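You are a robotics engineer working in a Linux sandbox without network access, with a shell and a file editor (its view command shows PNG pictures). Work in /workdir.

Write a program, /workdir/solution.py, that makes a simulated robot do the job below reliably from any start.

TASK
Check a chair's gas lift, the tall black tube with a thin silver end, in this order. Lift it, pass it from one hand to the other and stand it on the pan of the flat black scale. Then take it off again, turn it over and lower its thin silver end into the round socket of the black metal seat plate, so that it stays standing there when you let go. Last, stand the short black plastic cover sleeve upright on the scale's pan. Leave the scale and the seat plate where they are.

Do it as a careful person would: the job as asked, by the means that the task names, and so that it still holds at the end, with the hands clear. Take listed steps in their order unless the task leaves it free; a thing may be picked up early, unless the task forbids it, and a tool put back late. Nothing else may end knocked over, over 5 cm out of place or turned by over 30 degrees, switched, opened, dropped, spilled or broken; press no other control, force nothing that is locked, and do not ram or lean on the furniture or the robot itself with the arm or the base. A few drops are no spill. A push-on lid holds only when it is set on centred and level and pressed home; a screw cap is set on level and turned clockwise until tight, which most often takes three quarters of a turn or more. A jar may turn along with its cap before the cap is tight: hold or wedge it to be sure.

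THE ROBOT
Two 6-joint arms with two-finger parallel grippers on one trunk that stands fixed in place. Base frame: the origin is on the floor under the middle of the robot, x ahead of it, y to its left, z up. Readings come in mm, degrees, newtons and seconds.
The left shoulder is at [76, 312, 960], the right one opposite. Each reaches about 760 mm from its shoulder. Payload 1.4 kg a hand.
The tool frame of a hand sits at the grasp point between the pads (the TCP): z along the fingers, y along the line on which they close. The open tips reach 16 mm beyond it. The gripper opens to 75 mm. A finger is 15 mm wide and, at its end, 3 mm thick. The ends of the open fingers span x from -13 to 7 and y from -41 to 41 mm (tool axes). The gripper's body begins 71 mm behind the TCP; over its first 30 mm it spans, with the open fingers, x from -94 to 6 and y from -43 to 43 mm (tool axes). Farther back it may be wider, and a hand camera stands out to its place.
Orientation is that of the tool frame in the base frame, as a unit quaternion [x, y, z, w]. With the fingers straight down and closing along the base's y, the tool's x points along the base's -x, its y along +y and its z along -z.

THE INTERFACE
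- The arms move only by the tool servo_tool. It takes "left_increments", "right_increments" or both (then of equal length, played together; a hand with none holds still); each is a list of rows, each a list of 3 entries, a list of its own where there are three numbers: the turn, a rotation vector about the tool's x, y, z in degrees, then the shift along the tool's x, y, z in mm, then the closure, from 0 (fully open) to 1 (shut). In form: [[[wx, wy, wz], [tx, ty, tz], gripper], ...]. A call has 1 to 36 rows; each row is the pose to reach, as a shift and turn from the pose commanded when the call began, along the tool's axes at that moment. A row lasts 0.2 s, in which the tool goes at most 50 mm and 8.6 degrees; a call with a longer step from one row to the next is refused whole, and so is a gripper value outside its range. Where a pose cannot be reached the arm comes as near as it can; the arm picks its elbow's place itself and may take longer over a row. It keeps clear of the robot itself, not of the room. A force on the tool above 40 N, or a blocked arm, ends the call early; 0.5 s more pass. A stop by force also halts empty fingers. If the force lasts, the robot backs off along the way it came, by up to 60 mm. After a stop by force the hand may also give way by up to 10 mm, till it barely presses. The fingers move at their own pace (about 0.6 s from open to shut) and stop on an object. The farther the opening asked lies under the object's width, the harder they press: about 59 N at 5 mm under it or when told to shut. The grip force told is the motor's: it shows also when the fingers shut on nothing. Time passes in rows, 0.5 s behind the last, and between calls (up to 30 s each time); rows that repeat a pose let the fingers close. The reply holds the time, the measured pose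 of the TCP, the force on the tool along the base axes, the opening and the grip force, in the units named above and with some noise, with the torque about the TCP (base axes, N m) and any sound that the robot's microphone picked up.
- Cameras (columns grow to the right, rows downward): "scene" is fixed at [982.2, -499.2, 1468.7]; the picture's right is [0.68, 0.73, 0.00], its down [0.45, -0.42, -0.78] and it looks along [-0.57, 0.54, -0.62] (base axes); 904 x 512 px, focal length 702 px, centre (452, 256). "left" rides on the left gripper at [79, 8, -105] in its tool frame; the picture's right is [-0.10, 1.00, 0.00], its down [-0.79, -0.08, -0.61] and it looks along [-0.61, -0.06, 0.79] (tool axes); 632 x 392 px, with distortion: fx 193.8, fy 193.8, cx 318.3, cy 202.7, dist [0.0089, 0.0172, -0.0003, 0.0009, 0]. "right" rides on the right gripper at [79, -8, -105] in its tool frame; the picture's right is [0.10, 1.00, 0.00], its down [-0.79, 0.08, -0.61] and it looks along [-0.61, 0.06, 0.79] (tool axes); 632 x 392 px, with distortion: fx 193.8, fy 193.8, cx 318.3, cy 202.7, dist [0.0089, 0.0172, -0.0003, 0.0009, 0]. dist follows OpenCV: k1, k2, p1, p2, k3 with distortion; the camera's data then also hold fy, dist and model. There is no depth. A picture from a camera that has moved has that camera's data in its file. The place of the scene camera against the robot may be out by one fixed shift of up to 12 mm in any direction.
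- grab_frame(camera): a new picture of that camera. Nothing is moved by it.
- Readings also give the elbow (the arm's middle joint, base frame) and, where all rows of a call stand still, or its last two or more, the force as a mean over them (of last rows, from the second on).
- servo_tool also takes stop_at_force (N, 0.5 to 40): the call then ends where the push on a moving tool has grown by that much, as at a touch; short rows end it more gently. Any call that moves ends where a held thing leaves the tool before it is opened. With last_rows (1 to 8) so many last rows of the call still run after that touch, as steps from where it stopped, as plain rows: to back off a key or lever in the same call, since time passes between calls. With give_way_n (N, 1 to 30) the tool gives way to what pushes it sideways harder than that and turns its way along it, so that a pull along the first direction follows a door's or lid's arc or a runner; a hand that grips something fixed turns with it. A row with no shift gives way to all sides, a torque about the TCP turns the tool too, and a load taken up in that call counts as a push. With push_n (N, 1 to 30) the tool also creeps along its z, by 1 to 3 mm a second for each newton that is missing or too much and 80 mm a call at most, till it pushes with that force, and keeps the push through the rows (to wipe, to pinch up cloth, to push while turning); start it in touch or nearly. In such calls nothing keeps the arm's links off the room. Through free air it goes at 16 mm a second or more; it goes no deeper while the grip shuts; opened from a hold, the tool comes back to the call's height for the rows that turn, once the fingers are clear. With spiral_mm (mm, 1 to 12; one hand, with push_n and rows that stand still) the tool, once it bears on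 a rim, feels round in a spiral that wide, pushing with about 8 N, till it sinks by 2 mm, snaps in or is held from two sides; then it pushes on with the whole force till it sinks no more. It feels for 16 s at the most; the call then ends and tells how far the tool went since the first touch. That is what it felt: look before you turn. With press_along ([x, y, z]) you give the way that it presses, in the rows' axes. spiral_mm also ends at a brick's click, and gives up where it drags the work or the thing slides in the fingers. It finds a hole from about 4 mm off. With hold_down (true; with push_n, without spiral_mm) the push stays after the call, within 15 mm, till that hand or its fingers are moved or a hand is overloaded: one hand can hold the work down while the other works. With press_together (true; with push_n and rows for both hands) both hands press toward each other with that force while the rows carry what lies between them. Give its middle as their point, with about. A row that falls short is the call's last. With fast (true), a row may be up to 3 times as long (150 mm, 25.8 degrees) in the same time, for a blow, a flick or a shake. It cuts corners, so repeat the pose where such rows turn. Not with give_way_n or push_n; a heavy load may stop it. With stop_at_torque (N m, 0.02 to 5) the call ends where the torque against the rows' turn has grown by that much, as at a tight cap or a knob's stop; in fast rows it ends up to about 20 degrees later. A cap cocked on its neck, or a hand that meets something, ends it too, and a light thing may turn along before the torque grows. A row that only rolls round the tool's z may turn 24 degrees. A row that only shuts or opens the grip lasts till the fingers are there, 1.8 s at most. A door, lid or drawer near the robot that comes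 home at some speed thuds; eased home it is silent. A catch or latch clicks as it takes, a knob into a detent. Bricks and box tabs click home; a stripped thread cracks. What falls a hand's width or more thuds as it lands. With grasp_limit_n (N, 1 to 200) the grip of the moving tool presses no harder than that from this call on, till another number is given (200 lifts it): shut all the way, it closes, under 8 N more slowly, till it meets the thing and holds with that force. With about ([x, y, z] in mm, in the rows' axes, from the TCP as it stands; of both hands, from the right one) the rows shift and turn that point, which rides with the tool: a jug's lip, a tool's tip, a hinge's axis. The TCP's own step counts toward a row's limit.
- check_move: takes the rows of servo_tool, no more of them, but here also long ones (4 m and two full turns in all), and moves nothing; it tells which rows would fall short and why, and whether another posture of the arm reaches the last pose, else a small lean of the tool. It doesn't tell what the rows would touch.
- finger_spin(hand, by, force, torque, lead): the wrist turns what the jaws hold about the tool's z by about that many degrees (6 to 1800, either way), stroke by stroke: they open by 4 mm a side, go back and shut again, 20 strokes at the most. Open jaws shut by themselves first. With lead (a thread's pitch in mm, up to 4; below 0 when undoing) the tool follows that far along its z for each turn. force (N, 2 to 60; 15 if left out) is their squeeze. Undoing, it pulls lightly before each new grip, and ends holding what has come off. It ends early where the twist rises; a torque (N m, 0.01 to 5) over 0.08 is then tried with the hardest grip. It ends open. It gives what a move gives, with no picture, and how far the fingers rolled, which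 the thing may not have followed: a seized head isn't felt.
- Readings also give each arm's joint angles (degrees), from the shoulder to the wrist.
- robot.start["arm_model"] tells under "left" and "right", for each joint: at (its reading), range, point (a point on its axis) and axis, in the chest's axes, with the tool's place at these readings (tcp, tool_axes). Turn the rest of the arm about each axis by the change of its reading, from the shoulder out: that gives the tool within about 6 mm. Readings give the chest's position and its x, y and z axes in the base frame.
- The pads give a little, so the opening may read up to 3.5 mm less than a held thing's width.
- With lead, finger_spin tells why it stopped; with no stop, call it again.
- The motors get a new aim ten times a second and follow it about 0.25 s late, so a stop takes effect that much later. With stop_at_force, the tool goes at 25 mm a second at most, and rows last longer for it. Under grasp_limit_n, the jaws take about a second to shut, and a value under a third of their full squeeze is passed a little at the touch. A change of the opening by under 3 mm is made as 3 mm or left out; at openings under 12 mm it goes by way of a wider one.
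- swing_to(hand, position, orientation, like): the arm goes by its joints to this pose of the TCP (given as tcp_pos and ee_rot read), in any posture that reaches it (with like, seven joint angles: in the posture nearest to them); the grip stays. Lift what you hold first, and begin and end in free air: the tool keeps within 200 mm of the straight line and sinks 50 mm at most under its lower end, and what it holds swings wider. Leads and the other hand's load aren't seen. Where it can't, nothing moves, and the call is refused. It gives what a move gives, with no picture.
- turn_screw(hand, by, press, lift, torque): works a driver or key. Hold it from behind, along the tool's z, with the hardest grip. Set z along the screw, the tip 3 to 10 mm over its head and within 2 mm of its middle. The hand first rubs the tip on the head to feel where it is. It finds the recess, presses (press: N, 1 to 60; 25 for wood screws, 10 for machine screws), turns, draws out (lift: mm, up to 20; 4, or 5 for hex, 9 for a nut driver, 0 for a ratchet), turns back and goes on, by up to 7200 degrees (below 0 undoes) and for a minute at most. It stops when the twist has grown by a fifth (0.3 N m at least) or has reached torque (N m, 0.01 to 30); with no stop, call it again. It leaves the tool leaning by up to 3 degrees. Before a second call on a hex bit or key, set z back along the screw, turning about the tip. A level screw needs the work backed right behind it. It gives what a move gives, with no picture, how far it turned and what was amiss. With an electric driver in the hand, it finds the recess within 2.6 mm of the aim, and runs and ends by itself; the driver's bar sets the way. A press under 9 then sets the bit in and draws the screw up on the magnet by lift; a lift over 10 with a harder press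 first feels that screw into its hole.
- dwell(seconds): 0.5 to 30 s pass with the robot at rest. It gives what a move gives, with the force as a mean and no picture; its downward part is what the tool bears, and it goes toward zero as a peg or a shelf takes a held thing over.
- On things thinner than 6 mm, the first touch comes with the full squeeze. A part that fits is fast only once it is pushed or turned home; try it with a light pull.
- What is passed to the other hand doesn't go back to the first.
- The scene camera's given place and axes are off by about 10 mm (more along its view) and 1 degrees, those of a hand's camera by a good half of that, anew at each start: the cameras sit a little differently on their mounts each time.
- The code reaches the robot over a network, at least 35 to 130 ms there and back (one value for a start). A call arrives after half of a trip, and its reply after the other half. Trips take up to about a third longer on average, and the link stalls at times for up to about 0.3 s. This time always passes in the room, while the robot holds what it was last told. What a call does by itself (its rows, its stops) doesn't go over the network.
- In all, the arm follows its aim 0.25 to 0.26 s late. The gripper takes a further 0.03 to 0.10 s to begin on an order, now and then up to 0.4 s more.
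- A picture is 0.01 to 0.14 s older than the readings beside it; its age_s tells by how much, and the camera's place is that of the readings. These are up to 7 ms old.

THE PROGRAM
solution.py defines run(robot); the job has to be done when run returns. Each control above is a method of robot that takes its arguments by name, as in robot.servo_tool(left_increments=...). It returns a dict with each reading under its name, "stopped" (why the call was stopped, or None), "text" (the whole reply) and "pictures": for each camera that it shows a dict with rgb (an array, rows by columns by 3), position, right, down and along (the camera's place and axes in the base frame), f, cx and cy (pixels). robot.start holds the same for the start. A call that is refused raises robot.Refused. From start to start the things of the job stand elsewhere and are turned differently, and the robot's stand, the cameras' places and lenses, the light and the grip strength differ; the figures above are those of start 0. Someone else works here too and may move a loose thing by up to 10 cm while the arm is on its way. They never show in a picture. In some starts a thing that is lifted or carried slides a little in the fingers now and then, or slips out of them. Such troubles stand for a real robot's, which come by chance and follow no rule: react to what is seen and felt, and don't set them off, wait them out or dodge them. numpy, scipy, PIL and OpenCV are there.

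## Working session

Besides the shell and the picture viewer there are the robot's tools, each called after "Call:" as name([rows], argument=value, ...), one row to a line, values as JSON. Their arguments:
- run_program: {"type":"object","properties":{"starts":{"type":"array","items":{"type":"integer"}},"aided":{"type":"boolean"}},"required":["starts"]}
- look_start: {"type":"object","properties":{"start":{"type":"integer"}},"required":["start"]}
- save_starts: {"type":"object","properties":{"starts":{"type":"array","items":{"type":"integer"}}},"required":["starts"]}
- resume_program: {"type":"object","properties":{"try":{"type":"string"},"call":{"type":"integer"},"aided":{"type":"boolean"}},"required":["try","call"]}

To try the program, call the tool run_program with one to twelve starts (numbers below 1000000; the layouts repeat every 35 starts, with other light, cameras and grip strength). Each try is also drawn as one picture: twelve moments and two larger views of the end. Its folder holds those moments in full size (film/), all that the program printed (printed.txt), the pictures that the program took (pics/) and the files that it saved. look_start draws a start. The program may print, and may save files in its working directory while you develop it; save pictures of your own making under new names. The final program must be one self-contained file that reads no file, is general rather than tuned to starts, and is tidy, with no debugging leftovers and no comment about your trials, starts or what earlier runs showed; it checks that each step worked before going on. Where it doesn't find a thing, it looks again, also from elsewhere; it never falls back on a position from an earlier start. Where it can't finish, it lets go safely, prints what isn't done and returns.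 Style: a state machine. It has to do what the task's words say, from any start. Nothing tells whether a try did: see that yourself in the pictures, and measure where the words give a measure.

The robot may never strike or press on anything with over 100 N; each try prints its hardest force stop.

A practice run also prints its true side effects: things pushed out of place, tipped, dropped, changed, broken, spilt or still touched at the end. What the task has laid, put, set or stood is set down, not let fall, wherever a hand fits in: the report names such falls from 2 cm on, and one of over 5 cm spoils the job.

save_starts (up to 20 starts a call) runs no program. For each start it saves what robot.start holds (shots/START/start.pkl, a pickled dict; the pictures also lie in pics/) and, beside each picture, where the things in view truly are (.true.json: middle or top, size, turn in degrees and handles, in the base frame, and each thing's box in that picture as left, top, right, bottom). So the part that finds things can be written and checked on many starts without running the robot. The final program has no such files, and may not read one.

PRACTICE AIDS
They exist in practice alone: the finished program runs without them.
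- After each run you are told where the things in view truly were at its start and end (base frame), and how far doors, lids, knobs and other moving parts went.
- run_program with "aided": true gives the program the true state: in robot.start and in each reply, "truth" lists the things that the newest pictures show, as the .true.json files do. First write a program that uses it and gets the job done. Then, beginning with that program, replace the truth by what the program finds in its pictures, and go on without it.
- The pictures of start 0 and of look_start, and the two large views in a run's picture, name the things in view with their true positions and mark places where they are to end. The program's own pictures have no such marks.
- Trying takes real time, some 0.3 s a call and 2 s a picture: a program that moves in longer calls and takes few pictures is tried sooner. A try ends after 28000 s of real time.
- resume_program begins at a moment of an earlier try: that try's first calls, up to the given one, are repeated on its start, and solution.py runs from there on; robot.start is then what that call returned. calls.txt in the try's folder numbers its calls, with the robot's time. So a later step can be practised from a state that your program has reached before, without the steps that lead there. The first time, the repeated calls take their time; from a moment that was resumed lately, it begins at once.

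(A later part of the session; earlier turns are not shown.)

```bash
cd /workdir; cat src/e_world.py src/f_plan.py
```

```text
# ---------------------------------------------------------------- what stands where

AREA = (220, 988, -768, 640)
POLE = np.array([[0, 0, 860, 0, 0, 1600, 35.0]])
HALF_TURN, HEAD_DOWN, ON_ITS_SIDE = (pose(rot(turn)) for turn in ([0, 0, 180], [180, 0, 0], [0, 90, 0]))
NO_CAPSULES = np.zeros((0, 7))


def spun(place, spins):
    """A place turned about its own z axis by each of some angles."""
    S = np.tile(np.eye(4), np.shape(spins) + (1, 1))
    S[..., :3, :3] = turn_about(2, spins)
    return place @ S


def lying(shape, headings):
    """Poses of a round thing on its side, with its balance point over the origin."""
    return spun(pose(None, shape.RADIUS * UP), headings) @ ON_ITS_SIDE @ pose(None, -shape.BALANCE * UP)


def upright(T):
    return abs(T[2, 2]) > 0.9


def play_of(shape, T, mm):
    """The ways in which a thing that rests at T may be off."""
    if shape.slab is not None:
        return spread(mm, mm, 0, 0, 0, mm / 2.5)
    if upright(T):
        return spread(mm, mm, 0, 0, 0, 0)
    return spread(mm, mm, mm / 2, mm / 5, mm / 5, mm / 2, about=shape.BALANCE * T[:3, 2])


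def slide_of(grip, mm):
    """A held thing may slide along the pads and swivel between them, but hardly anything else."""
    return mm * spread(1, 0.12, 0.5, 0.08, 0.5, 0.1, about=-grip[:3, 3])


def merit(sightings):
    """The share of an outline that lies on edges, less where little of it shows."""
    hits, count = np.sum([s.support() for s in sightings] + [(0, 0)], axis=0)
    return hits / (count + 25)


class World:
    """The cameras and the things, kept up to date by fitting their outlines to pictures."""

    SHAPES = (Plate(), Scale(), Lift(), Cover())

    def __init__(self, robot, arms):
        self.robot, self.arms = robot, arms
        self.scene = Node(camera_pose(robot.start["pictures"]["scene"]), spread(10, 10, 10, 0.7, 0.7, 0.7))
        self.chest = Node(np.eye(4), shape=Chest())
        self.things, self.views, self.sightings = {}, {}, []
        self.cells = grid_of(np.arange(AREA[0], AREA[1], 10), np.arange(AREA[2], AREA[3], 10), [TABLE])
        self.bare = np.zeros(len(self.cells), bool)

    def rest(self, shape, T, mm):
        """Note that a thing rests at about this pose."""
        self.things[type(shape)] = Node(T, play_of(shape, T, mm), shape=shape)
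        return self.things[type(shape)]

    def missing(self):
        return [shape for shape in self.SHAPES if type(shape) not in self.things]

    def bulk(self, but=None):
        return np.concatenate([NO_CAPSULES] + [moved_capsules(body.world(), body.shape.capsules)
                                               for body in self.things.values() if body is not but])

    def beside(self, kind, points):
        """How far points lie outside a flat thing's footprint."""
        if kind not in self.things:
            return np.full(len(points), np.inf)
        body = self.things[kind]
        return (np.abs(apply(inverse(body.world()), points)[:, :2]) - body.shape.slab[:2]).max(1)

    # -- pictures

    def view(self, camera):
        picture = self.robot.grab_frame(camera=camera)["pictures"][camera]
        blockers = [POLE]
        for arm in self.arms.values():
            capsules = arm.capsules(arm.q) + [0, 0, 0, 0, 0, 0, 5]
            blockers.append(capsules[:3] if arm.name == camera else capsules)
        view = View(picture, self.scene if camera == "scene" else self.arms[camera].mount, np.concatenate(blockers))
        if camera != "scene":
            fingers, to_camera = Fingers(self.arms[camera].gap), inverse(view.node.local())
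            for part in fingers.sides(fingers.BULK) + [fingers.BODY]:
                hull = cv2.convexHull(np.clip(view.pixels(apply(to_camera, part)), -2000, 2000).astype(np.int32))
                cv2.fillConvexPoly(view.clear, hull, 0)
                cv2.polylines(view.clear, [hull], True, 0, 5)
        return view

    def register_scene(self):
        """Pin the scene camera to the robot's own beam."""
        self.views = {"scene": self.view("scene")}
        sightings = [Sighting(self.views["scene"], self.chest)]
        search(sightings, [self.scene])
        refine(sightings, [self.scene])
        self.scene.commit(spread(3, 3, 3, 0.2, 0.2, 0.2))

    def calibrate_mount(self, arm, views):
        """Find a camera on its mount from its open fingers; gives how well they fit."""
        sightings = [Sighting(view, Node(np.eye(4), parent=arm.hand, shape=Fingers(arm.gap))) for view in views]
        arm.mount.reset(arm.nominal_mount, arm.mount.root)
        search(sightings, [arm.mount], ((4, 1.0), (2, 0.5), (2, 0.25), (2, 0.1)), 6000)
        refine(sightings, [arm.mount])
        return max(support([s])[0] for s in sightings)

    def look(self, *cameras):
        """Take pictures and bring the hands, their loads and the things into line with them."""
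        for arm in self.arms.values():
            if arm.load is not None:
                arm.load.commit(slide_of(arm.load.local(), min(0.3 + np.abs(arm.q - arm.seen_at).max() / 3, 4)))
            arm.before_looking()
        self.views = {camera: self.view(camera) for camera in ("scene",) + cameras}
        self.follow_up([self.views["scene"]])
        self.fit()
        if self.follow_up([self.views[camera] for camera in cameras]):
            self.fit()

    def fit(self):
        bodies = list(self.things.values())
        self.sightings = [Sighting(view, body, bodies) for view in self.views.values() for body in bodies]
        self.sightings.append(Sighting(self.views["scene"], self.chest, bodies))
        self.sightings = [s for s in self.sightings if s.trace() > 6]
        for body in bodies:
            if body.parent is None and np.abs(body.root).max() > 3:
                search([s for s in self.sightings if s.body is body and s.view.node is self.scene], [body])
        unplaced = [arm.hand for arm in self.arms.values()]
        for arm in sorted(self.arms.values(), key=lambda a: a.load is not None):
            unplaced.remove(arm.hand)
            own = [s for s in self.sightings if (s.body.rides_on(arm.hand) or s.view.node.rides_on(arm.hand))
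                   and not any(s.body.rides_on(hand) for hand in unplaced)]
            loose = [b for b in bodies if b is arm.load or (b.parent is None and np.abs(b.root).max() > 3)]
            search([s for s in self.sightings if s in own or (s.body in loose and s.view.node is self.scene)], [arm.hand] + loose)
        refine(self.sightings, [self.scene] + [arm.hand for arm in self.arms.values()] + bodies)
        self.scene.commit(spread(0.3, 0.3, 0.3, 0.02, 0.02, 0.02))
        for arm in self.arms.values():
            arm.after_looking()
        for body in bodies:
            body.commit(play_of(body.shape, body.local(), 0.4) if body.parent is None else slide_of(body.local(), 0.1))

    def shown(self, body, views=None):
        """The share of a thing's outline that pictures bear out, and how many points of it should show."""
        bodies = list(self.things.values())
        hits, count = np.sum([Sighting(view, body, bodies).support() for view in views or self.views.values()], axis=0)
        return hits / max(count, 1), count

    def confirms(self, body):
        """Whether one of the last pictures clearly shows the thing where it is taken to be."""
        return any(share > 0.55 and count > 30 for share, count in (self.shown(body, [v]) for v in self.views.values()))

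    def follow_up(self, views):
        """Find again what has been moved; tells whether anything has."""
        moved = False
        for body in list(self.things.values()):
            for view in views:
                share, count = self.shown(body, [view])
                if body.parent is None and np.abs(body.root).max() < 3 and count > 35 and share < 0.45:
                    fit, T = self.find(body.shape, view, body.world()[:3, 3])
                    if fit > max(0.5, self.rating(view, body) + 0.2):
                        self.rest(body.shape, T, 4)
                        moved = True
                        break
        return moved

    # -- searching

    def rating(self, view, body):
        others = [b for b in self.things.values() if type(b.shape) is not type(body.shape)]
        dark = 1.0 if isinstance(body.shape, Scale) else min(1.0, 0.3 + blackness(view, body))
        return merit([Sighting(view, body, others)]) * dark

    def ground(self, shape, spots):
        """The heights at which a thing could rest at spots; nan where another is in the way."""
        if shape.slab is not None:
            return np.where(self.beside(Plate if isinstance(shape, Scale) else Scale, spots) > 70, TABLE, np.nan)
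        heights = TABLE + Scale.HEIGHT * (self.beside(Scale, spots) < 0)
        return np.where(self.beside(Plate, spots) > (10 if isinstance(shape, Cover) else -45), heights, np.nan)

    def find(self, shape, view, near=None, fallen=False):
        """Search for a thing, all over or near a point; gives how well the best place fits, and its pose."""
        others = [b for b in self.things.values() if type(b.shape) is not type(shape)]
        area = AREA if near is None else (near[0] - 128, near[0] + 127, near[1] - 128, near[1] + 127)
        two_ways = shape.slab is not None or fallen
        rests = lying(shape, np.arange(0, 180, 8)) if fallen else spun(np.eye(4), np.arange(0, 180 if two_ways else 1, 6))
        fits = [(0.0, None)]
        for T in scan(view, shape, rests, area, lambda spots: self.ground(shape, spots)):
            middle = apply(T, shape.BALANCE * UP * fallen)
            for start in (T, turned(T, HALF_TURN[:3, :3], middle))[:1 + two_ways]:
                body = Node(start, np.c_[play_of(shape, start, 9), spread(0, 0, 3, 0, 0, 0)], shape=shape)
                sighting = [Sighting(view, body, others)]
                if fallen:
                    search(sighting, [body], tries=800)
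                refine(sighting, [body], (6, 4, 2))
                place = body.world()
                if not fallen:
                    place[2, 3] = start[2, 3]
                fits.append((self.rating(view, body), place))
        return max(fits, key=lambda fit: fit[0])

    def map_table(self, view):
        """Note the cells that a picture shows to be bare table: those that look like most of it."""
        seen = view.sees(self.cells, self.bulk() + [0, 0, 0, 0, 0, 0, 3])
        seen &= (self.beside(Scale, self.cells) > 0) & (self.beside(Plate, self.cells) > 0)
        seen &= apply(inverse(self.things[Scale].world()), self.cells)[:, 1] > -Scale.slab[1]
        near = seen & (np.minimum(self.beside(Scale, self.cells), self.beside(Plate, self.cells)) < 150)
        if near.sum() > 80:
            colours = np.log(cv2.blur(view.rgb, (3, 3))[view.index(view.project(self.cells))] + 8.0)
            off = colours - np.median(colours[near], axis=0)
            bright = off.mean(1)
            self.bare |= seen & (np.abs(bright + 0.1) < 0.45) & (np.abs(off - bright[:, None]).max(1) < 0.08)

    def elbow_room(self, points):
        """How far points lie from anything that is not known to be bare table."""
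        columns, rows = len(np.unique(self.cells[:, 0])), len(np.unique(self.cells[:, 1]))
        bare = cv2.medianBlur(self.bare.reshape(rows, columns).astype(np.uint8), 3)
        room = 10 * cv2.distanceTransform(np.pad(bare, 1), cv2.DIST_L2, 5) - 5
        index = np.clip(np.rint((points[..., :2] - self.cells[0, :2]) / 10).astype(int) + 1, 0, [columns + 1, rows + 1])
        return room[index[..., 1], index[..., 0]]


# ---------------------------------------------------------------- choosing postures and ways

FINGERS, LOAD = slice(4, 8), slice(14, None)


def box_distance(capsules, T, low, high):
    """Distances from capsules to a box given in the frame T."""
    a, b = apply(inverse(T), capsules[..., :3]), apply(inverse(T), capsules[..., 3:6])
    points = a[..., None, :] + np.linspace(0, 1, 6)[:, None] * (b - a)[..., None, :]
    outside = np.maximum(low - points, points - high)
    distance = np.linalg.norm(np.maximum(outside, 0), axis=-1) + np.minimum(outside.max(-1), 0)
    return distance.min(-1) - capsules[..., 6]


def capsule_distance(moving, fixed):
    """Distances from each moving capsule to the nearest fixed one."""
    m = moving[..., None, :]
    if len(fixed) == 0:
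        return np.full(moving.shape[:-1], np.inf)
    return (segment_distance(m[..., :3], m[..., 3:6], fixed[:, :3], fixed[:, 3:6]) - m[..., 6] - fixed[:, 6]).min(-1)


def rooms(world, arm, q, load=None, gap=None, skip=None, other_q=None):
    """For each capsule of an arm at postures: the room to what is flat, and to everything else."""
    own = arm.capsules(q, gap, load)
    moving = own[..., 1:, :]
    fixed = [POLE, arm.other.capsules(arm.other.q if other_q is None else other_q) + [0, 0, 0, 0, 0, 0, 6]]
    below = np.minimum(moving[..., 2], moving[..., 5]) - moving[..., 6] - TABLE - Lift.LENGTH * (Lift not in world.things)
    for body in world.things.values():
        if body is not arm.load and body is not skip:
            fixed.append(moved_capsules(body.world(), body.shape.capsules))
            if body.shape.slab is not None:
                below = np.minimum(below, box_distance(moving, body.world(), -body.shape.slab, body.shape.slab))
    room = capsule_distance(moving, np.concatenate(fixed))
    room[..., 1:] = np.minimum(room[..., 1:], box_distance(moving[..., 1:, :], np.eye(4), Chest.LOW, Chest.HIGH))
    ahead, behind = own[..., 13:, None, :], own[..., None, :3, :]
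    fold = segment_distance(ahead[..., :3], ahead[..., 3:6], behind[..., :3], behind[..., 3:6]) - ahead[..., 6] - behind[..., 6]
    room[..., 12:] = np.minimum(room[..., 12:], fold.min(-1))
    return below, room


def clearance(world, arm, q, **situation):
    """The least room round an arm and its load at postures."""
    return np.minimum(*rooms(world, arm, q, arm.carried(), **situation)).min(-1)


def find_way(world, arm, goal, margin=28.0):
    """Postures that lead to the goal with room to spare; less of it is asked near both ends."""
    start = arm.q
    ends = np.array([start, goal])
    end_room = clearance(world, arm, ends)

    def clear(a, b):
        q = between(a, b)
        away = np.abs(q[:, None] - ends).max(-1)
        need = np.minimum((end_room - 3 + 0.8 * away).min(1), margin)
        return (clearance(world, arm, q) >= need).all()

    if clear(start, goal):
        return [goal]
    random = np.random.default_rng(1)
    trees = [[[start]], [[goal]]]
    for turn in range(1200):
        grown, facing = trees[turn % 2], trees[1 - turn % 2]
        aim = start + random.uniform() * (goal - start) + random.normal(size=6) * min(8 + turn / 12, 50)
        aim = np.clip(aim, arm.kin.low + 8, arm.kin.high - 8)
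        branch = min(grown, key=lambda b: np.abs(b[-1] - aim).sum())
        aim = branch[-1] + (aim - branch[-1]) * min(1, random.uniform(8, 30) / np.abs(aim - branch[-1]).max())
        if ease_of(arm, aim, arm.carried()) < 2 or not clear(branch[-1], aim):
            continue
        grown.append(branch + [aim])
        other = min(facing, key=lambda b: np.abs(b[-1] - aim).sum())
        if clear(aim, other[-1]):
            way = grown[-1] + other[::-1] if turn % 2 == 0 else other + grown[-1][::-1]
            short = [0]
            while short[-1] < len(way) - 1:
                short.append(next(k for k in range(len(way) - 1, short[-1], -1) if k == short[-1] + 1 or clear(way[short[-1]], way[k])))
            return [way[k] for k in short[1:]]
    raise Trouble(f"the {arm.name} arm finds no clear way")


def grip_of(height, dip, depth=0.0, flipped=False):
    """The pose in the tool frame of an upright round thing, taken at this height with dipped fingers.

    flipped gives the grip that has dipped fingers when the thing is upside down."""
    R = (HEAD_DOWN[:3, :3] if flipped else np.eye(3)) @ tool_axes(0.0, dip)
    return inverse(pose(R, height * UP + depth * R[:, 2]))


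def raised(T, mm):
    T = np.array(T)
    T[..., 2, 3] += mm
    return T


def backed(T, mm):
    return T @ pose(None, [0, 0, -mm])


def ease_of(arm, q, load=None):
    """The degrees left to a joint limit, a straight elbow or a wrist that lines up two joints."""
    def left(q):
        return np.minimum(arm.kin.slack(q), np.minimum(78 - np.abs(q[..., 4]), (q[..., 2] + 84 - arm.kin.crank) / 2))
    return left(q) if load is None else np.minimum(left(q), left(q + arm.sag(q, load)))


def ease(arm, T, load=None):
    """Postures for tool poses, and how easy they are; below zero they are out of reach."""
    q, short = arm.posture_for(T)
    return q, ease_of(arm, q, load) - np.maximum(short, 0)


ENOUGH = 15.0


def rate(world, arm, stages, cost=0.0, most=1200, **situation):
    """Score ways of doing something; each stage is (tool poses, load), with one pose for each way.

    The score is the least ease or half the least room, up to ENOUGH, less the cost. The fingertips
    may come close to what is flat, and the load may rest on it."""
    solved = [ease(arm, T, load) for T, load in stages]
    score = np.minimum(np.min([e for _, e in solved], axis=0), ENOUGH)
    order = np.argsort(cost - score)[:most]
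    order = order[score[order] > -5]
    for (q, _), (_, load) in zip(solved, stages):
        below, room = rooms(world, arm, q[order], load, **situation)
        below[:, FINGERS] += 18
        below[:, LOAD] += 100
        score[order] = np.minimum(score[order], np.minimum(below, room).min(-1) / 2)
    score[~np.isin(np.arange(len(score)), order)] = -np.inf
    return score, solved[0][0]


def strain(arm, T):
    """A small cost that favours straight wrists and short moves."""
    q = arm.posture_for(T)[0]
    return 0.03 * np.abs(q[..., 4]) + 0.01 * np.abs(q - arm.q).max(-1)


def lookout(world, arm, points, other_q=None, load_at=None, avoid=()):
    """A posture from which an arm's camera sees points well, and not along any of the avoided lines."""
    random, count, middle = np.random.default_rng(len(avoid)), 6000, points.mean(0)
    heading, dip = random.uniform(-180, 180, count), random.uniform(12, 70, count)
    sight, distance = tool_axes(heading, dip)[..., 2], random.uniform(200, 480, count)
    T = np.tile(np.eye(4), (count, 1, 1))
    T[:, :3, :3] = tool_axes(heading + random.uniform(-40, 40, count), dip + random.uniform(5, 40, count))
    eyes = middle - distance[:, None] * sight
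    T[:, :3, 3] = eyes - T[:, :3, :3] @ arm.mount.local()[:3, 3]
    q, easy = ease(arm, T)
    T, q, eyes, heading, distance = (a[easy > 8] for a in (T, q, eyes, heading, distance))
    other = arm.other.capsules(arm.other.q if other_q is None else other_q, load=load_at)
    room = np.minimum(np.minimum(*rooms(world, arm, q, other_q=other_q)), capsule_distance(arm.capsules(q)[:, 1:], other)).min(-1)
    local = np.einsum("nji,nkj->nki", (T @ arm.mount.local())[:, :3, :3], points - eyes[:, None])
    seen = arm.sample_view.clear[arm.sample_view.index(arm.sample_view.pixels(local))] > 0
    blockers = np.r_[other[:14], world.bulk(arm.other.load)]
    blockers = blockers[(segment_distance(points[:, None], points[:, None], blockers[:, :3], blockers[:, 3:6]) > blockers[:, 6]).all(0)]
    gaps = segment_distance(eyes[:, None, None], points[None, :, None], blockers[:, :3], blockers[:, 3:6]) - blockers[:, 6]
    score = (seen & (gaps.min(-1) > 8)).mean(1) ** 2 / (distance + 150) * (room > 55)
    for eye in avoid:
        score *= 0.25 + np.abs(np.sin(np.radians(heading) - np.arctan2(*(middle - eye)[1::-1])))
    if not score.any():
        raise Trouble(f"the {arm.name} camera finds no place to look from")
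    return q[(score * (1 - np.abs(q - arm.q).max(-1) / 900)).argmax()]
```

```bash
cd /workdir; cat src/g_hands.py src/h_job.py; cat dev/hooks.py dev/rec.py
```

```text
# ---------------------------------------------------------------- taking and putting

SPINS, LEANS = np.arange(-180, 180, 3.0), np.array([0, -6, 6, -12, 12.0])
STANDOFF, HOVER = 70.0, 45.0


def width_at(shape, grip):
    """How wide a thing is between the pads."""
    on_rod = isinstance(shape, Lift) and inverse(grip)[2, 3] > Lift.TUBE
    return 2 * (Lift.ROD if on_rod else shape.RADIUS)


def spins_for(T):
    """The turns about a thing's own axis from which a hand may come."""
    if abs(T[2, 2]) > 0.5:
        return SPINS
    down = T[:3, :3].T @ -UP
    return np.degrees(np.arctan2(down[1], down[0])) + np.r_[LEANS, -20, 20, -28, 28]


class Hands:
    """The skills that the job is made of."""

    PARKED = np.array([25, -5, 5, 80, 0, 0.0])

    def __init__(self, robot):
        self.left, self.right = Arm(robot, "left"), Arm(robot, "right")
        self.left.other, self.right.other = self.right, self.left
        self.arms = (self.left, self.right)
        self.world = World(robot, {arm.name: arm for arm in self.arms})

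    def mirrored(self, arm, q):
        """A posture of the left arm, for either."""
        return np.array(q, float) * ([1] * 6 if arm is self.left else [-1, 1, 1, 1, -1, -1])

    def go(self, arm, q):
        """Move to a posture by a clear way, more gently with a load."""
        if np.abs(q - arm.q).max() > 1.5:
            arm.follow(find_way(self.world, arm, q), *((32.0, 6.0) if arm.load is None else (24.0, 4.5)))

    def park(self, arm):
        self.go(arm, self.mirrored(arm, self.PARKED))

    def look(self, *arms):
        """Look with the scene camera and those of some arms; things that have gone astray are trouble."""
        before = dict(self.world.things)
        self.world.look(*(arm.name for arm in arms))
        for kind, body in before.items():
            if self.world.things[kind] is not body:
                raise Trouble(f"the {kind.name} has been moved")
        for arm in self.arms:
            if arm.load is not None and not self.holds(arm):
                raise Trouble(f"the {arm.load.shape.name} has left the fingers")

    def holds(self, arm):
        width = width_at(arm.load.shape, arm.load.local())
        return arm.closure > 0 and 0.6 * width < arm.gap < width + 5

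    def make_sure_of(self, body):
        if not self.world.confirms(body):
            if body.parent is None:
                del self.world.things[type(body.shape)]
            raise Trouble(f"the {body.shape.name} isn't seen where it should be")

    def watch(self, arm, points, q, avoid=()):
        """Bring an arm's camera to where it sees points that the other will work at in a posture."""
        self.go(arm, lookout(self.world, arm, points, q, arm.other.carried(), avoid))

    # -- taking

    def hold_for(self, arm, body, grips, **situation):
        """The best way for an arm to take a thing with one of some (grip, cost): score, grip, spin."""
        best = (-np.inf, None, None)
        spins = spins_for(body.world())
        for grip, cost in grips:
            T, load = spun(body.world(), spins) @ inverse(grip), (body.shape, grip)
            cost = cost + strain(arm, T)
            score = rate(self.world, arm, [(T, None), (backed(T, STANDOFF), None), (raised(T, HOVER), load)],
                         cost, gap=75, skip=body, **situation)[0]
            score = np.where(score > 0, score - cost, -np.inf)
            best = max(best, (score.max(), grip, spins[score.argmax()]), key=lambda hold: hold[0])
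        return best

    def close_on(self, arm, body, grip, spin):
        """Come up to a thing in steps, correcting by sight, and close the fingers on it."""
        def goal(back):
            return backed(spun(body.world(), spin) @ inverse(grip), back)

        width = width_at(body.shape, grip)
        tolerance = np.clip((75 - width) / 7, 1.2, 3.5)
        self.go(arm, arm.posture_for(goal(STANDOFF))[0])
        for back in (STANDOFF, 32.0, 0.0):
            if back < STANDOFF:
                arm.line(goal(back), free=back > 0)
            self.look(arm, *[arm.other] * (body.parent is not None))
            self.make_sure_of(body)
            off = apply(inverse(goal(back)), arm.hand.world()[:3, 3])
            if abs(off[1]) > tolerance or np.linalg.norm(off) > (4 if back == 0 else 8):
                arm.settle(goal(back), tolerance, strength=0.7 if back == 0 else 1.0, tries=2)
        arm.grip(1.0, grasp_limit_n=body.shape.SQUEEZE)
        if not width - 8 < arm.gap < width + 5:
            raise Trouble(f"the {arm.name} fingers didn't close on the {body.shape.name}")
        grip = inverse(arm.hand.world()) @ body.world()
        grip = turned(grip, align(grip[:3, 2], grip[:3, 2] * [1, 0, 1]), apply(grip, inverse(grip)[2, 3] * UP))
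        grip[1, 3] = 0
        body.parent, arm.load = arm.hand, body
        body.reset(grip, slide_of(grip, 2.0))

    def take(self, arm, body, grip, spin, rise):
        self.close_on(arm, body, grip, spin)
        play({arm: arm.shift_load(1.0)})
        arm.line(raised(arm.hand.world(), rise))
        self.look(arm)
        self.make_sure_of(body)

    # -- putting

    def place_for(self, arm, places, cost=0.0):
        """The best of some places for what an arm holds: its score and the place."""
        T, load = places @ inverse(arm.load.local()), arm.carried()
        cost = cost + strain(arm, T)
        score = rate(self.world, arm, [(T, load), (raised(T, HOVER), load), (backed(T, STANDOFF), None)], cost, gap=75)[0]
        score = np.where(score > 0, score - cost, -np.inf)
        if score.max() == -np.inf:
            raise Trouble(f"the {arm.name} arm has no place for the {arm.load.shape.name}")
        return places[score.argmax()]

    def put(self, arm, place, *watchers):
        """Set what an arm holds down at a place, let go and draw back."""
        body = arm.load

        def goal(rise):
            return raised(place @ inverse(body.local()), rise)

        self.go(arm, arm.posture_for(goal(HOVER))[0])
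        self.look(arm, *watchers)
        arm.line(goal(14))
        self.look(arm, *watchers)
        arm.settle(goal(10), 2.5, body.local()[:3, 3], tries=1)
        arm.line(goal(-2), mm=8, free=False)
        self.hand_over_weight(arm)
        self.look(arm, *watchers)
        T = body.world()
        T = turned(T, align(T[:3, 2], place[:3, 2] if upright(place) else T[:3, 2] * [1, 1, 0]), T[:3, 3])
        self.let_go(arm, shifted(T, (place[2, 3] - T[2, 3]) * UP))
        self.look(arm, *watchers)

    def hand_over_weight(self, arm):
        """Leave the load's weight to what it rests on, until the arm neither lifts nor pushes."""
        height = arm.hand.world()[2, 3]
        play({arm: arm.shift_load(0.0, 8)})
        for _ in range(3):
            q = arm.q
            arm.shake_to(q, 0.5, 6)
            if gap_between(arm.pose_at(q), arm.hand.world())[0] < 1.5:
                break
        if height - arm.hand.world()[2, 3] > 30:
            play({arm: arm.shift_load(1.0)})
            raise Trouble(f"nothing bears the {arm.load.shape.name}")

    def let_go(self, arm, T):
        """Open the fingers on a thing that rests at T, and draw back."""
        shape, arm.load = arm.load.shape, None
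        body = self.world.rest(shape, T, 2.5)
        arm.grip(0.0)
        arm.loosen(0.8)
        arm.line(backed(arm.hand.world(), STANDOFF))
        return body


# ---------------------------------------------------------------- the job

BY_THE_ROD = [(grip_of(240, 40, 8), 0)]
ROD_UP = [(grip_of(128, 18, -2), 0)]
ROD_DOWN = [(grip_of(112, dip, -2, flipped=True), 0) for dip in (18, 11)]
ROUND_THE_COVER = [(grip_of(height, dip, depth), (45 - dip) / 8 - depth)
                   for height, dip in ((36, 45), (44, 34), (52, 26), (58, 21)) for depth in (4, -4, -10, -15, -20, -25)]


class Job(Hands):
    """A state machine: each state is a method that gives the next one."""

    def __init__(self, robot):
        super().__init__(robot)
        self.passed = self.weighed = self.seated = self.covered = False

    @property
    def lift(self):
        return self.world.things[Lift]

    def run(self):
        state = self.survey
        while state is not None:
            state = state()

    def survey(self):
        world = self.world
        world.register_scene()
        for shape in world.missing():
            fit, T = world.find(shape, world.views["scene"])
            if fit > 0.4:
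                world.rest(shape, T, 6)
        self.look()
        for arm in self.arms:
            views = []
            for q in ([20, -5, -10, 40, 0, 0], [40, -10, -15, 25, 0, 0], [0, -10, -20, 15, 0, 0]):
                self.go(arm, self.mirrored(arm, q))
                views.append(world.view(arm.name))
                if world.calibrate_mount(arm, views) > 0.75:
                    break
            arm.sample_view = views[0]
        world.map_table(world.views["scene"])
        for q in ([-10, 12, -5, 84, 0, 0], [25, 15, 0, 84, 0, 0]):
            self.go(self.right, self.mirrored(self.right, q))
            self.look(self.right)
            world.map_table(world.views["right"])
        return self.pick_up

    def pick_up(self):
        score, grip, spin = self.hold_for(self.left, self.lift, BY_THE_ROD)
        self.take(self.left, self.lift, grip, spin, 95)
        return self.pass_over

    def pan_places(self, shape, spins):
        """Places on the pan, and a cost that grows toward its edge."""
        spots = grid_of(*[np.linspace(-1, 1, 7) * (half - shape.RADIUS - 8) for half in Scale.PAN_SIZE / 2], [0])
        places = np.array([spun(pose(None, apply(self.world.things[Scale].world(), Scale.PAN + spot)), spins) for spot in spots])
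        return places.reshape(-1, 4, 4), np.repeat(np.linalg.norm(spots, axis=1) / 12, len(spins))

    def pass_over(self):
        giver, taker, lift, grip = self.left, self.right, self.lift, ROD_UP[0][0]
        places, cost = self.pan_places(lift.shape, SPINS[::2])
        T = places @ inverse(grip)
        score = rate(self.world, taker, [(T, (lift.shape, grip))], cost, skip=lift, other_q=self.mirrored(giver, self.PARKED))[0]
        above = raised(pose(None, places[(score - cost).argmax(), :3, 3]), 75)
        give, take = spun(above, SPINS[::3]) @ inverse(lift.local()), spun(above, SPINS) @ inverse(grip)
        ease_given, postures = rate(self.world, giver, [(give, giver.carried()), (backed(give, STANDOFF), None)])
        options = []
        for easy, q, cost in zip(ease_given, postures, strain(giver, give)):
            if easy > 0:
                stages = [(take, (lift.shape, grip)), (backed(take, STANDOFF), None), (raised(take, -75), (lift.shape, grip))]
                score = rate(self.world, taker, stages[1:2] + [(take, None)], gap=75, skip=lift, other_q=q)[0]
                score = np.minimum(score, np.min([ease(taker, T, load)[1] for T, load in stages], axis=0))
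                options.append(((np.minimum(score, easy) - strain(taker, take)).max() - cost, q))
        self.go(giver, max(options, key=lambda option: option[0])[1])
        self.look(giver)
        T = spun(lift.world(), SPINS) @ inverse(grip)
        score = rate(self.world, taker, [(T, None), (backed(T, STANDOFF), None)], gap=75, skip=lift)[0]
        score = np.minimum(score, np.minimum(*[ease(taker, raised(T, rise), (lift.shape, grip))[1] for rise in (0, -75)]))
        self.close_on(taker, lift, grip, SPINS[(score - strain(taker, T)).argmax()])
        giver.load = None
        play({giver: giver.shift_load(0.0), taker: taker.shift_load(1.0)})
        giver.grip(0.0)
        giver.line(backed(giver.hand.world(), STANDOFF))
        self.look(taker, giver)
        self.make_sure_of(lift)
        self.passed = True
        return self.weigh

    def weigh(self):
        arm = self.right
        place = self.place_for(arm, *self.pan_places(self.lift.shape, SPINS))
        q = arm.posture_for(place @ inverse(self.lift.local()))[0]
        self.watch(self.left, apply(place, grid_of([0], [0], [5, 40, 80, 120])), q, [self.world.scene.world()[:3, 3]])
        self.put(arm, place, self.left)
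        arm.robot.dwell(seconds=2.0)
        self.look(*self.arms)
        self.make_sure_of(self.lift)
        self.weighed = True
        return self.take_off

    def take_off(self):
        score, grip, spin = self.hold_for(self.right, self.lift, ROD_UP)
        self.take(self.right, self.lift, grip, spin, 70)
        self.park(self.left)
        return self.lay_down

    def lay_down(self):
        arm, world, shape = self.right, self.world, self.lift.shape
        spots = world.cells[world.elbow_room(world.cells) > 30][::2]
        places = np.tile(lying(shape, np.arange(0, 360, 7.5)), (len(spots), 1, 1, 1))
        places[..., :3, 3] += spots[:, None]
        places = places.reshape(-1, 4, 4)
        along = places[:, None, :3, 3] + np.array([10, 70, 130, 185, 280])[:, None] * places[:, None, :3, 2]
        room = world.elbow_room(along)
        keep = room[:, :4].min(1) > 30
        places, cost = places[keep], np.maximum(90 - room[keep, :4].min(1), 0) / 12 + np.maximum(40 - room[keep, 4], 0) / 15
        options = []
        for lean in LEANS[:3]:
            T, grip = spun(places, lean) @ inverse(ROD_DOWN[0][0]), ROD_DOWN[0][0]
            options.append(np.minimum(ease(arm, T)[1], ease(arm, raised(T, HOVER), (shape, grip))[1]) - abs(lean) / 3)
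        cost = cost + np.maximum(ENOUGH - np.max(options, axis=0), 0)
        keep = np.argsort(cost)[:4000]
        spin = self.spin_of(arm)
        places = np.concatenate([spun(places[keep], spin + lean) for lean in LEANS])
        cost = np.concatenate([cost[keep] + abs(lean) / 3 for lean in LEANS])
        self.put(arm, self.place_for(arm, places, cost))
        self.make_sure_of(self.lift)
        return self.regrasp

    def spin_of(self, arm):
        """The spin about a held thing's axis that brings its x into line with the fingers."""
        fingers = arm.load.local()[2, :3]
        return -np.degrees(np.arctan2(fingers[1], fingers[0]))

    def regrasp(self):
        score, grip, spin = self.hold_for(self.right, self.lift, ROD_DOWN[:1])
        self.take(self.right, self.lift, grip, spin, 60)
        return self.insert

    def seat(self, tip_height):
        """The lift's pose head down over the socket, with its tip at a height over the table."""
        return pose(None, apply(self.world.things[Plate].world(), Plate.SOCKET) + (tip_height + Lift.LENGTH) * UP) @ HEAD_DOWN

    def insert(self):
        arm, lift, world = self.right, self.lift, self.world
        T = spun(self.seat(Plate.FLOOR_HEIGHT), SPINS) @ inverse(lift.local())
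        stages = [(raised(T, 45), arm.carried()), (raised(T, 75), arm.carried()), (backed(T, STANDOFF), None)]
        score, postures = rate(world, arm, stages, gap=75)
        best = (score - strain(arm, T)).argmax()

        def goal(tip_height):
            return spun(self.seat(tip_height), SPINS[best]) @ inverse(lift.local())

        def tip():
            return apply(lift.world(), Lift.LENGTH * UP) - apply(self.seat(0), Lift.LENGTH * UP)

        points = apply(self.seat(Plate.RIM_HEIGHT), grid_of([0], [0], [30, 80, 130, 180, 240, 290]))
        self.watch(self.left, points, postures[best], [world.scene.world()[:3, 3]])
        self.go(arm, arm.posture_for(goal(Plate.RIM_HEIGHT + HOVER))[0])
        self.look(*self.arms)
        self.make_sure_of(world.things[Plate])
        for attempt in range(5):
            arm.line(goal(Plate.RIM_HEIGHT + 7), mm=10)
            for _ in range(4):
                self.look(*self.arms)
                if np.linalg.norm(tip()[:2]) < 0.9 and abs(tip()[2] - Plate.RIM_HEIGHT - 7) < 3:
                    break
                arm.settle(goal(Plate.RIM_HEIGHT + 7), 0.6, apply(lift.local(), Lift.LENGTH * UP), tries=2)
            arm.shake_to(arm.posture_for(goal(Plate.RIM_HEIGHT - 12))[0], 0.7, 24)
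            self.look(*self.arms)
            if tip()[2] < Plate.RIM_HEIGHT - 7:
                break
        else:
            raise Trouble("the rod doesn't find the socket")
        arm.shake_to(arm.posture_for(goal(Plate.FLOOR_HEIGHT - 2))[0], 0.7, 24)
        self.look(*self.arms)
        self.hand_over_weight(arm)
        self.look(*self.arms)
        self.let_go(arm, self.seat(Plate.FLOOR_HEIGHT))
        self.look(*self.arms)
        self.seated = True
        return self.fetch_cover

    def fetch_cover(self):
        for arm in self.arms[::-1]:
            self.park(arm)
        cover = self.world.things[Cover]
        arm, (score, grip, spin) = max(((arm, self.hold_for(arm, cover, ROUND_THE_COVER)) for arm in self.arms), key=lambda a: a[1][0])
        self.take(arm, cover, grip, spin, 35)
        self.put(arm, self.place_for(arm, *self.pan_places(cover.shape, SPINS)))
        self.park(arm)
        self.look()


def run(robot):
    Job(robot).run()

# ---- development hooks
import traceback as _tb, functools as _ft
np.set_printoptions(suppress=True,linewidth=200,precision=1)
def _f(v): return '['+' '.join(f'{x:.1f}' for x in np.ravel(v))+']'
_look=World.look
def _hook_look(W,*c):
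    t0=_tm.process_time(); _look(W,*c); r=W.robot; n=len(r.log)-1
    tr={}
    for e in r.log[-len(c)-1:]:
        for t in e[2].get('truth',[]): tr[t['name']]=t
    s=f'  L{n} '+''.join(x[0] for x in W.views)+' '+' '.join(k.name[:2]+':'+'/'.join(f'{a*100:.0f}({b:.0f})' for a,b in [W.shown(b,[v]) for v in W.views.values()]) for k,b in W.things.items())
    for k,name,mid in((Lift,'gas lift',145),(Cover,'gas lift cover',31)):
        if k in W.things and (k is Lift or W.things[k].parent):
            b=W.things[k]; T=b.world(); p=apply(T,[0,0,mid]); s+=f' | {_f(p)} tilt {angle_between(T[:3,2],UP):.1f}'
            if name in tr: s+=f" err {_f(p-tr[name]['centre'])} {tr[name]['tilt']}"
            if b.parent: G=inverse(b.local()); s+=f' s {G[2,3]:.1f} dip {-np.degrees(np.arcsin(G[2,2])):.1f} dep {G[:2,3]@unit(G[:2,2]):.1f}'
            if k is Lift and T[2,2]<-.9: s+=' tip '+_f(apply(T,[0,0,290])-apply(W.things[Plate].world(),Plate.SOCKET))
    print(s+f' {_tm.process_time()-t0:.1f}s')
    cv2.imwrite(f'v{n:03d}.jpg',np.hstack([cv2.copyMakeBorder(draw(v,W.sightings,z=1),0,512-v.rgb.shape[0],0,0,0) for v in W.views.values()])[...,::-1])
World.look=_hook_look
def _wrap(cls,name,after=None,before=None):
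    f=getattr(cls,name)
    @_ft.wraps(f)
    def g(s,*a,**k):
        if before: before(s,*a)
        out=f(s,*a,**k)
        if after: after(s,out,*a)
        return out
    setattr(cls,name,g)
def _pose_err(a,T): D=inverse(T)@a.hand.world(); return _f(D[:3,3])+_f(rotvec(D[:3,:3]))
_wrap(Arm,'line',lambda a,o,T,*r:print(f'  {len(a.robot.log)-1} line',a.name,_pose_err(a,T)))
_wrap(Arm,'shake_to',lambda a,o,q,*r:print(f'  {len(a.robot.log)-1} shake',a.name,_pose_err(a,a.pose_at(q))))
_wrap(Arm,'grip',lambda a,o,c:print(f'  {len(a.robot.log)-1} grip',a.name,c,a.gap))
_wrap(Hands,'go',lambda s,o,a,q:print(f'  {len(a.robot.log)-1} go',a.name,_f(q),_pose_err(a,a.pose_at(q))))
_wrap(Hands,'hold_for',lambda s,o,a,*r:print('  hold',a.name,round(o[0],1),None if o[1] is None else _f(inverse(o[1])[:3,3])))
_wrap(World,'find',lambda s,o,sh,*r:print('  find',sh.name,round(o[0],2),None if o[1] is None else _f(o[1][:3,3])+_f(o[1][:3,2])))
_wrap(World,'calibrate_mount',lambda s,o,a,v:print('  mount',a.name,round(o,2),_f(a.mount.root@a.mount.z)))
for _n,_m in list(vars(Job).items()):
    if callable(_m) and _m.__code__.co_argcount==1 and _n not in('run',) and not _n.startswith('_'): _wrap(Job,_n,before=lambda s,_n=_n:print('STATE',_n,len(s.left.robot.log)-1,'t',max(e[2].get('t',0) for e in s.left.robot.log)))
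def run(robot):
    robot=Recorder(robot); job=None
    try:
        job=Job(robot); job.run()
    except Exception: print(_tb.format_exc()[-900:])
    finally:
        robot.save()
        if job:
            W=job.world; cv2.imwrite('bare.png',W.bare.reshape(len(np.unique(W.cells[:,1])),-1).T[::-1,::-1].astype(np.uint8)*255)
            for a in job.arms: print(a.name,'law',_f(a.law.T*10),'err',_f(a.error))
            print('\n'*45,'done',[job.passed,job.weighed,job.seated,job.covered])

# ---- development recorder
import pickle as _pk, time as _tm
class Recorder:
    def __init__(s, robot):
        s._r = robot; s.start = robot.start; s.Refused = robot.Refused; s.log = [('start', {}, s._slim(robot.start), None)]; s.tag=None
    def _slim(s, out):
        o = {k: v for k, v in out.items() if k != 'pictures'}
        o['pictures'] = {}
        for c, p in dict(out.get('pictures') or {}).items():
            o['pictures'][c] = dict(p)
        return o
    def __getattr__(s, name):
        f = getattr(s._r, name)
        def g(*a, **k):
            t=_tm.time(); out = f(*a, **k)
            o = s._slim(out); o['real']=_tm.time()-t
            s.log.append((name, k, o, s.tag))
            return out
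        return g
    def save(s, name='log.pkl'):
        _pk.dump(s.log, open(name, 'wb'))
```

Call:
run_program(starts=[5], aided=true)

```text
start 5: the program ran to its end; ended at 72 s after 54 calls; force stops 0; side effects: gas lift is still touched; picture: runs/007_start5/film.png
truly, at the start (base frame, mm): gas lift middle [463.0, 122.0, 860.0], turned -154.0 degrees; parts scale pan top [458.0, -10.0, 733.0], turned -90.0 degrees; gas lift socket top [468.0, -242.0, 746.0], turned 77.0 degrees; gas lift cover middle [633.0, 58.0, 746.0], turned 64.0 degrees; tilt tension knob middle [373.0, -221.0, 764.0], turned to 0.0 degrees (shut 0.0, open 720.0); parts scale tare button middle [354.0, -65.0, 734.0], slid to -0.0 (shut 0.0, open 2.0); seat plate middle [424.0, -232.0, 746.0], turned 77.0 degrees; parts scale middle [440.0, -10.0, 724.0], turned -90.0 degrees; height lever middle [508.0, -65.0, 746.0], turned to -0.0 degrees (shut 0.0, open 6.0); inner sleeve of the cover middle [633.0, 58.0, 762.0], slid to -0.0 (shut 0.0, open 46.0)
truly, at the end (base frame, mm): gas lift middle [445.0, 0.0, 957.0], turned -172.0 degrees; parts scale pan top [458.0, -10.0, 733.0], turned -90.0 degrees; gas lift socket top [468.0, -242.0, 746.0], turned 77.0 degrees; gas lift cover middle [633.0, 58.0, 746.0], turned 64.0 degrees; height lever middle [508.0, -65.0, 746.0], turned to -0.0 degrees (shut 0.0, open 6.0); parts scale middle [440.0, -10.0, 724.0], turned -90.0 degrees; parts scale tare button middle [354.0, -65.0, 734.0], slid to -0.0 (shut 0.0, open 2.0); inner sleeve of the cover middle [633.0, 58.0, 762.0], slid to -0.0 (shut 0.0, open 46.0); middle sleeve of the cover middle [633.0, 58.0, 754.0], slid to -0.0 (shut 0.0, open 46.0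); tilt tension knob middle [373.0, -221.0, 764.0], turned to 0.0 degrees (shut 0.0, open 720.0); seat plate middle [424.0, -232.0, 746.0], turned 77.0 degrees
truly, parts that move: tilt tension knob turns from 0 (shut) to 720 (open) degrees: 0 at the start, 0 to 0 on the way, 0 at the end; parts scale tare button slides from 0 (shut) to 2 (open) mm: -0 at the start, -0 to -0 on the way, -0 at the end; height lever turns from 0 (shut) to 6 (open) degrees: -0 at the start, -0 to -0 on the way, -0 at the end; inner sleeve of the cover slides from 0 (shut) to 46 (open) mm: -0 at the start, -0 to -0 on the way, -0 at the end; middle sleeve of the cover slides from 0 (shut) to 46 (open) mm: -0 at the start, -0 to -0 on the way, -0 at the end
 12.2 -2.9 27.5 -4.6 3.3] [-0.9 -1.1 -3.9][0.2 0.1 -0.1]
  L35 sl se:87(370)/96(111) sc:98(123)/0(0) ga:89(104)/77(97) co:99(92)/0(0) | [442.8 4.5 958.2] tilt 0.5 err [0.8 -1.5 1.2] 0 s 233.9 dip 39.7 dep 5.9 0.5s
  36 go right [36.2 -2.9 49.7 -26.3 3.8 -2.5] [-1.4 0.6 0.2][-0.2 -0.0 -0.0]
  L39 srl se:86(370)/0(0)/79(86) sc:97(124)/0(0)/0(0) ga:90(106)/78(174)/77(97) co:99(93)/97(59)/0(0) | [443.2 3.9 958.8] tilt 0.4 err [0.2 -1.1 0.8] 0 s 233.9 dip 39.8 dep 6.0 0.6s
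  40 line right [0.5 0.4 -0.7][0.1 0.3 -0.1]
  L43 srl se:86(371)/0(0)/36(23) sc:97(115)/0(0)/0(0) ga:90(93)/77(172)/78(90) co:99(93)/96(51)/0(0) | [443.2 3.7 958.9] tilt 0.3 err [0.2 -1.3 0.9] 0 s 233.9 dip 39.8 dep 6.1 0.6s
  44 line right [0.6 -0.6 0.0][-0.2 0.0 0.0]
  L47 srl se:86(369)/0(0)/29(6) sc:95(113)/0(0)/0(0) ga:89(87)/72(148)/61(72) co:99(92)/94(50)/0(0) | [443.2 3.6 959.0] tilt 0.3 err [0.2 -1.4 1.0] 0 s 233.8 dip 39.8 dep 6.1 0.6s
  48 grip right 1.0 49.5
  50 grip left 0.0 74.7
  51 line left [-2.8 0.4 -0.6][-0.2 -0.6 0.1]
  L54 srl se:86(368)/0(0)/16(30) sc:97(121)/0(0)/0(0) ga:83(97)/1(86)/70(49) co:98(92)/63(52)/0(0) | [442.0 2.0 951.7] tilt 0.8 err [-3.0 2.0 -5.3] 1 s 130.7 dip 18.0 dep -0.2 0.6s
STATE weigh 54 t 71.7
(most recent call last):
  File "solution.py", line 1698, in run
    job=Job(robot); job.run()
                    ~~~~~~~^^
  File "solution.py", line 1450, in run
    state = state()
  File "solution.py", line 1681, in g
    out=f(s,*a,**k)
  File "solution.py", line 1520, in weigh
    self.watch(self.left, apply(place, grid_of([0], [0], [5, 40, 80, 120])), q, [self.world.scene.world()[:3, 3]])
    ~~~~~~~~~~^^^^^^^^^^^^^^^^^^^^^^^^^^^^^^^^^^^^^^^^^^^^^^^^^^^^^^^^^^^^^^^^^^^^^^^^^^^^^^^^^^^^^^^^^^^^^^^^^^^^
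  File "solution.py", line 1323, in watch
    self.go(arm, lookout(self.world, arm, points, q, arm.other.carried(), avoid))
                 ~~~~~~~^^^^^^^^^^^^^^^^^^^^^^^^^^^^^^^^^^^^^^^^^^^^^^^^^^^^^^^^
  File "solution.py", line 1253, in lookout
    raise Trouble(f"the {arm.name} camera finds no place to look from")
<run_path>.Trouble: the left camera finds no place to look from

left law [10.0 10.0 10.7 9.3 9.9 10.0 2.2 6.3 4.0 3.9 3.8 3.0 0.8 1.0 -3.7 -1.3 1.4 1.5] err [0.4 1.7 -0.6 1.8 0.1 0.5 -0.6 0.2 1.0 0.0 0.4 0.0]
right law [10.0 10.0 10.0 10.0 10.0 10.0 2.5 5.7 4.2 4.0 4.0 3.2 0.3 -0.5 3.4 -7.4 -0.1 0.4] err [-0.1 -1.3 2.6 -0.8 2.0 -0.3 1.7 0.8 1.1 0.2 -0.8 -0.1]













































 done [True, False, False, False]
```

```bash
cd /workdir; cat runs/007_start5/printed.txt | grep -v '^$' | cut -c1-230 | head -70; ls runs/007_start5
```

```text
STATE survey 0 t 0.0
  find seat plate 0.81 [423.9 -232.2 715.0][0.0 0.0 1.0]
  find scale 0.83 [439.9 -10.5 715.0][0.0 0.0 1.0]
  find gas lift 0.8 [462.2 122.7 715.0][0.0 0.0 1.0]
  find cover sleeve 0.77 [632.8 57.7 715.0][0.0 0.0 1.0]
  L2 s se:86(370) sc:97(143) ga:98(109) co:98(91) | [462.9 121.6 860.0] tilt 0.0 err [-0.1 -0.4 0.0] 0 0.5s
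  3 go left [20.0 -5.0 -10.0 40.0 0.0 0.0] [-2.3 -0.6 -2.6][0.1 -0.2 -0.1]
  mount left 0.99 [-2.7 -2.0 1.9 -0.3 0.1 0.2]
  5 go right [-20.0 -5.0 -10.0 40.0 -0.0 -0.0] [-0.1 0.2 -1.1][0.1 -0.1 0.3]
  mount right 0.24 [-1.8 -4.2 -0.8 0.0 -0.0 0.1]
  7 go right [-40.0 -10.0 -15.0 25.0 -0.0 -0.0] [-1.8 -0.1 0.1][0.0 0.1 -0.6]
  mount right 0.24 [-1.8 -4.2 -0.7 0.1 -0.0 0.1]
  9 go right [-0.0 -10.0 -20.0 15.0 -0.0 -0.0] [-0.2 -1.5 2.0][-0.2 -0.1 0.3]
  mount right 0.24 [-1.8 -4.2 -0.8 0.0 -0.0 0.1]
  11 go right [10.0 12.0 -5.0 84.0 -0.0 -0.0] [2.1 2.0 2.8][0.1 1.0 -0.8]
  L13 sr se:90(369)/95(265) sc:97(143)/90(87) ga:97(109)/95(83) co:98(92)/0(0) | [462.9 121.6 860.0] tilt 0.0 err [-0.1 -0.4 0.0] 0 0.3s
  14 go right [-25.0 15.0 0.0 84.0 -0.0 -0.0] [0.2 -2.1 -0.3][0.2 -0.5 0.2]
  L16 sr se:90(368)/89(284) sc:97(144)/89(134) ga:97(109)/0(0) co:98(92)/97(80) | [462.9 121.7 860.0] tilt 0.0 err [-0.1 -0.3 0.0] 0 0.3s
STATE pick_up 16 t 28.2
  hold left 14.6 [6.1 0.0 234.9]
  17 go left [-23.8 -6.9 29.6 17.3 -0.2 0.1] [1.4 1.2 2.5][-0.2 -0.1 -0.1]
  L19 sl se:89(370)/75(190) sc:97(141)/99(60) ga:97(109)/77(109) co:94(91)/92(14) | [462.9 121.7 860.0] tilt 0.0 err [-0.1 -0.3 0.0] 0 0.3s
  20 shake left [4.8 -0.5 0.7][0.1 1.0 0.1]
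  21 shake left [0.5 -0.6 0.9][0.2 0.0 -0.1]
  22 line left [-0.8 0.2 -2.3][-0.2 0.1 -0.0]
  L24 sl se:89(370)/72(197) sc:97(142)/99(51) ga:96(110)/88(97) co:96(91)/0(0) | [462.8 121.7 860.0] tilt 0.0 err [-0.2 -0.3 0.0] 0 0.3s
  25 line left [-0.4 -0.4 -0.4][0.0 0.1 0.0]
  L27 sl se:89(371)/69(208) sc:97(141)/99(48) ga:98(98)/86(94) co:98(89)/0(0) | [462.8 121.7 860.0] tilt 0.0 err [-0.2 -0.3 0.0] 0 0.3s
  28 grip left 1.0 27.6
  30 line left [2.0 0.3 4.2][-0.1 -0.2 0.1]
  L32 sl se:89(371)/84(142) sc:97(141)/94(14) ga:94(115)/86(93) co:99(92)/0(0) | [464.7 121.0 949.7] tilt 0.1 err [-0.3 -0.0 -0.3] 0 s 236.5 dip 40.0 dep 6.5 0.4s
STATE pass_over 32 t 49.6
  33 go left [-36.8 12.2 -2.9 27.5 -4.6 3.3] [-0.9 -1.1 -3.9][0.2 0.1 -0.1]
  L35 sl se:87(370)/96(111) sc:98(123)/0(0) ga:89(104)/77(97) co:99(92)/0(0) | [442.8 4.5 958.2] tilt 0.5 err [0.8 -1.5 1.2] 0 s 233.9 dip 39.7 dep 5.9 0.5s
  36 go right [36.2 -2.9 49.7 -26.3 3.8 -2.5] [-1.4 0.6 0.2][-0.2 -0.0 -0.0]
  L39 srl se:86(370)/0(0)/79(86) sc:97(124)/0(0)/0(0) ga:90(106)/78(174)/77(97) co:99(93)/97(59)/0(0) | [443.2 3.9 958.8] tilt 0.4 err [0.2 -1.1 0.8] 0 s 233.9 dip 39.8 dep 6.0 0.6s
  40 line right [0.5 0.4 -0.7][0.1 0.3 -0.1]
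  L43 srl se:86(371)/0(0)/36(23) sc:97(115)/0(0)/0(0) ga:90(93)/77(172)/78(90) co:99(93)/96(51)/0(0) | [443.2 3.7 958.9] tilt 0.3 err [0.2 -1.3 0.9] 0 s 233.9 dip 39.8 dep 6.1 0.6s
  44 line right [0.6 -0.6 0.0][-0.2 0.0 0.0]
  L47 srl se:86(369)/0(0)/29(6) sc:95(113)/0(0)/0(0) ga:89(87)/72(148)/61(72) co:99(92)/94(50)/0(0) | [443.2 3.6 959.0] tilt 0.3 err [0.2 -1.4 1.0] 0 s 233.8 dip 39.8 dep 6.1 0.6s
  48 grip right 1.0 49.5
  50 grip left 0.0 74.7
  51 line left [-2.8 0.4 -0.6][-0.2 -0.6 0.1]
  L54 srl se:86(368)/0(0)/16(30) sc:97(121)/0(0)/0(0) ga:83(97)/1(86)/70(49) co:98(92)/63(52)/0(0) | [442.0 2.0 951.7] tilt 0.8 err [-3.0 2.0 -5.3] 1 s 130.7 dip 18.0 dep -0.2 0.6s
STATE weigh 54 t 71.7
(most recent call last):
  File "solution.py", line 1698, in run
    job=Job(robot); job.run()
                    ~~~~~~~^^
  File "solution.py", line 1450, in run
    state = state()
  File "solution.py", line 1681, in g
    out=f(s,*a,**k)
  File "solution.py", line 1520, in weigh
    self.watch(self.left, apply(place, grid_of([0], [0], [5, 40, 80, 120])), q, [self.world.scene.world()[:3, 3]])
    ~~~~~~~~~~^^^^^^^^^^^^^^^^^^^^^^^^^^^^^^^^^^^^^^^^^^^^^^^^^^^^^^^^^^^^^^^^^^^^^^^^^^^^^^^^^^^^^^^^^^^^^^^^^^^^
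  File "solution.py", line 1323, in watch
    self.go(arm, lookout(self.world, arm, points, q, arm.other.carried(), avoid))
                 ~~~~~~~^^^^^^^^^^^^^^^^^^^^^^^^^^^^^^^^^^^^^^^^^^^^^^^^^^^^^^^^
  File "solution.py", line 1253, in lookout
    raise Trouble(f"the {arm.name} camera finds no place to look from")
<run_path>.Trouble: the left camera finds no place to look from
left law [10.0 10.0 10.7 9.3 9.9 10.0 2.2 6.3 4.0 3.9 3.8 3.0 0.8 1.0 -3.7 -1.3 1.4 1.5] err [0.4 1.7 -0.6 1.8 0.1 0.5 -0.6 0.2 1.0 0.0 0.4 0.0]
right law [10.0 10.0 10.0 10.0 10.0 10.0 2.5 5.7 4.2 4.0 4.0 3.2 0.3 -0.5 3.4 -7.4 -0.1 0.4] err [-0.1 -1.3 2.6 -0.8 2.0 -0.3 1.7 0.8 1.1 0.2 -0.8 -0.1]
 done [True, False, False, False]
bare.png
calls.txt
film
film.png
log.pkl
pics
printed.txt
solution.py
v002.jpg
v013.jpg
v016.jpg
v019.jpg
v024.jpg
v027.jpg
v032.jpg
v035.jpg
v039.jpg
v043.jpg
v047.jpg
v054.jpg
```

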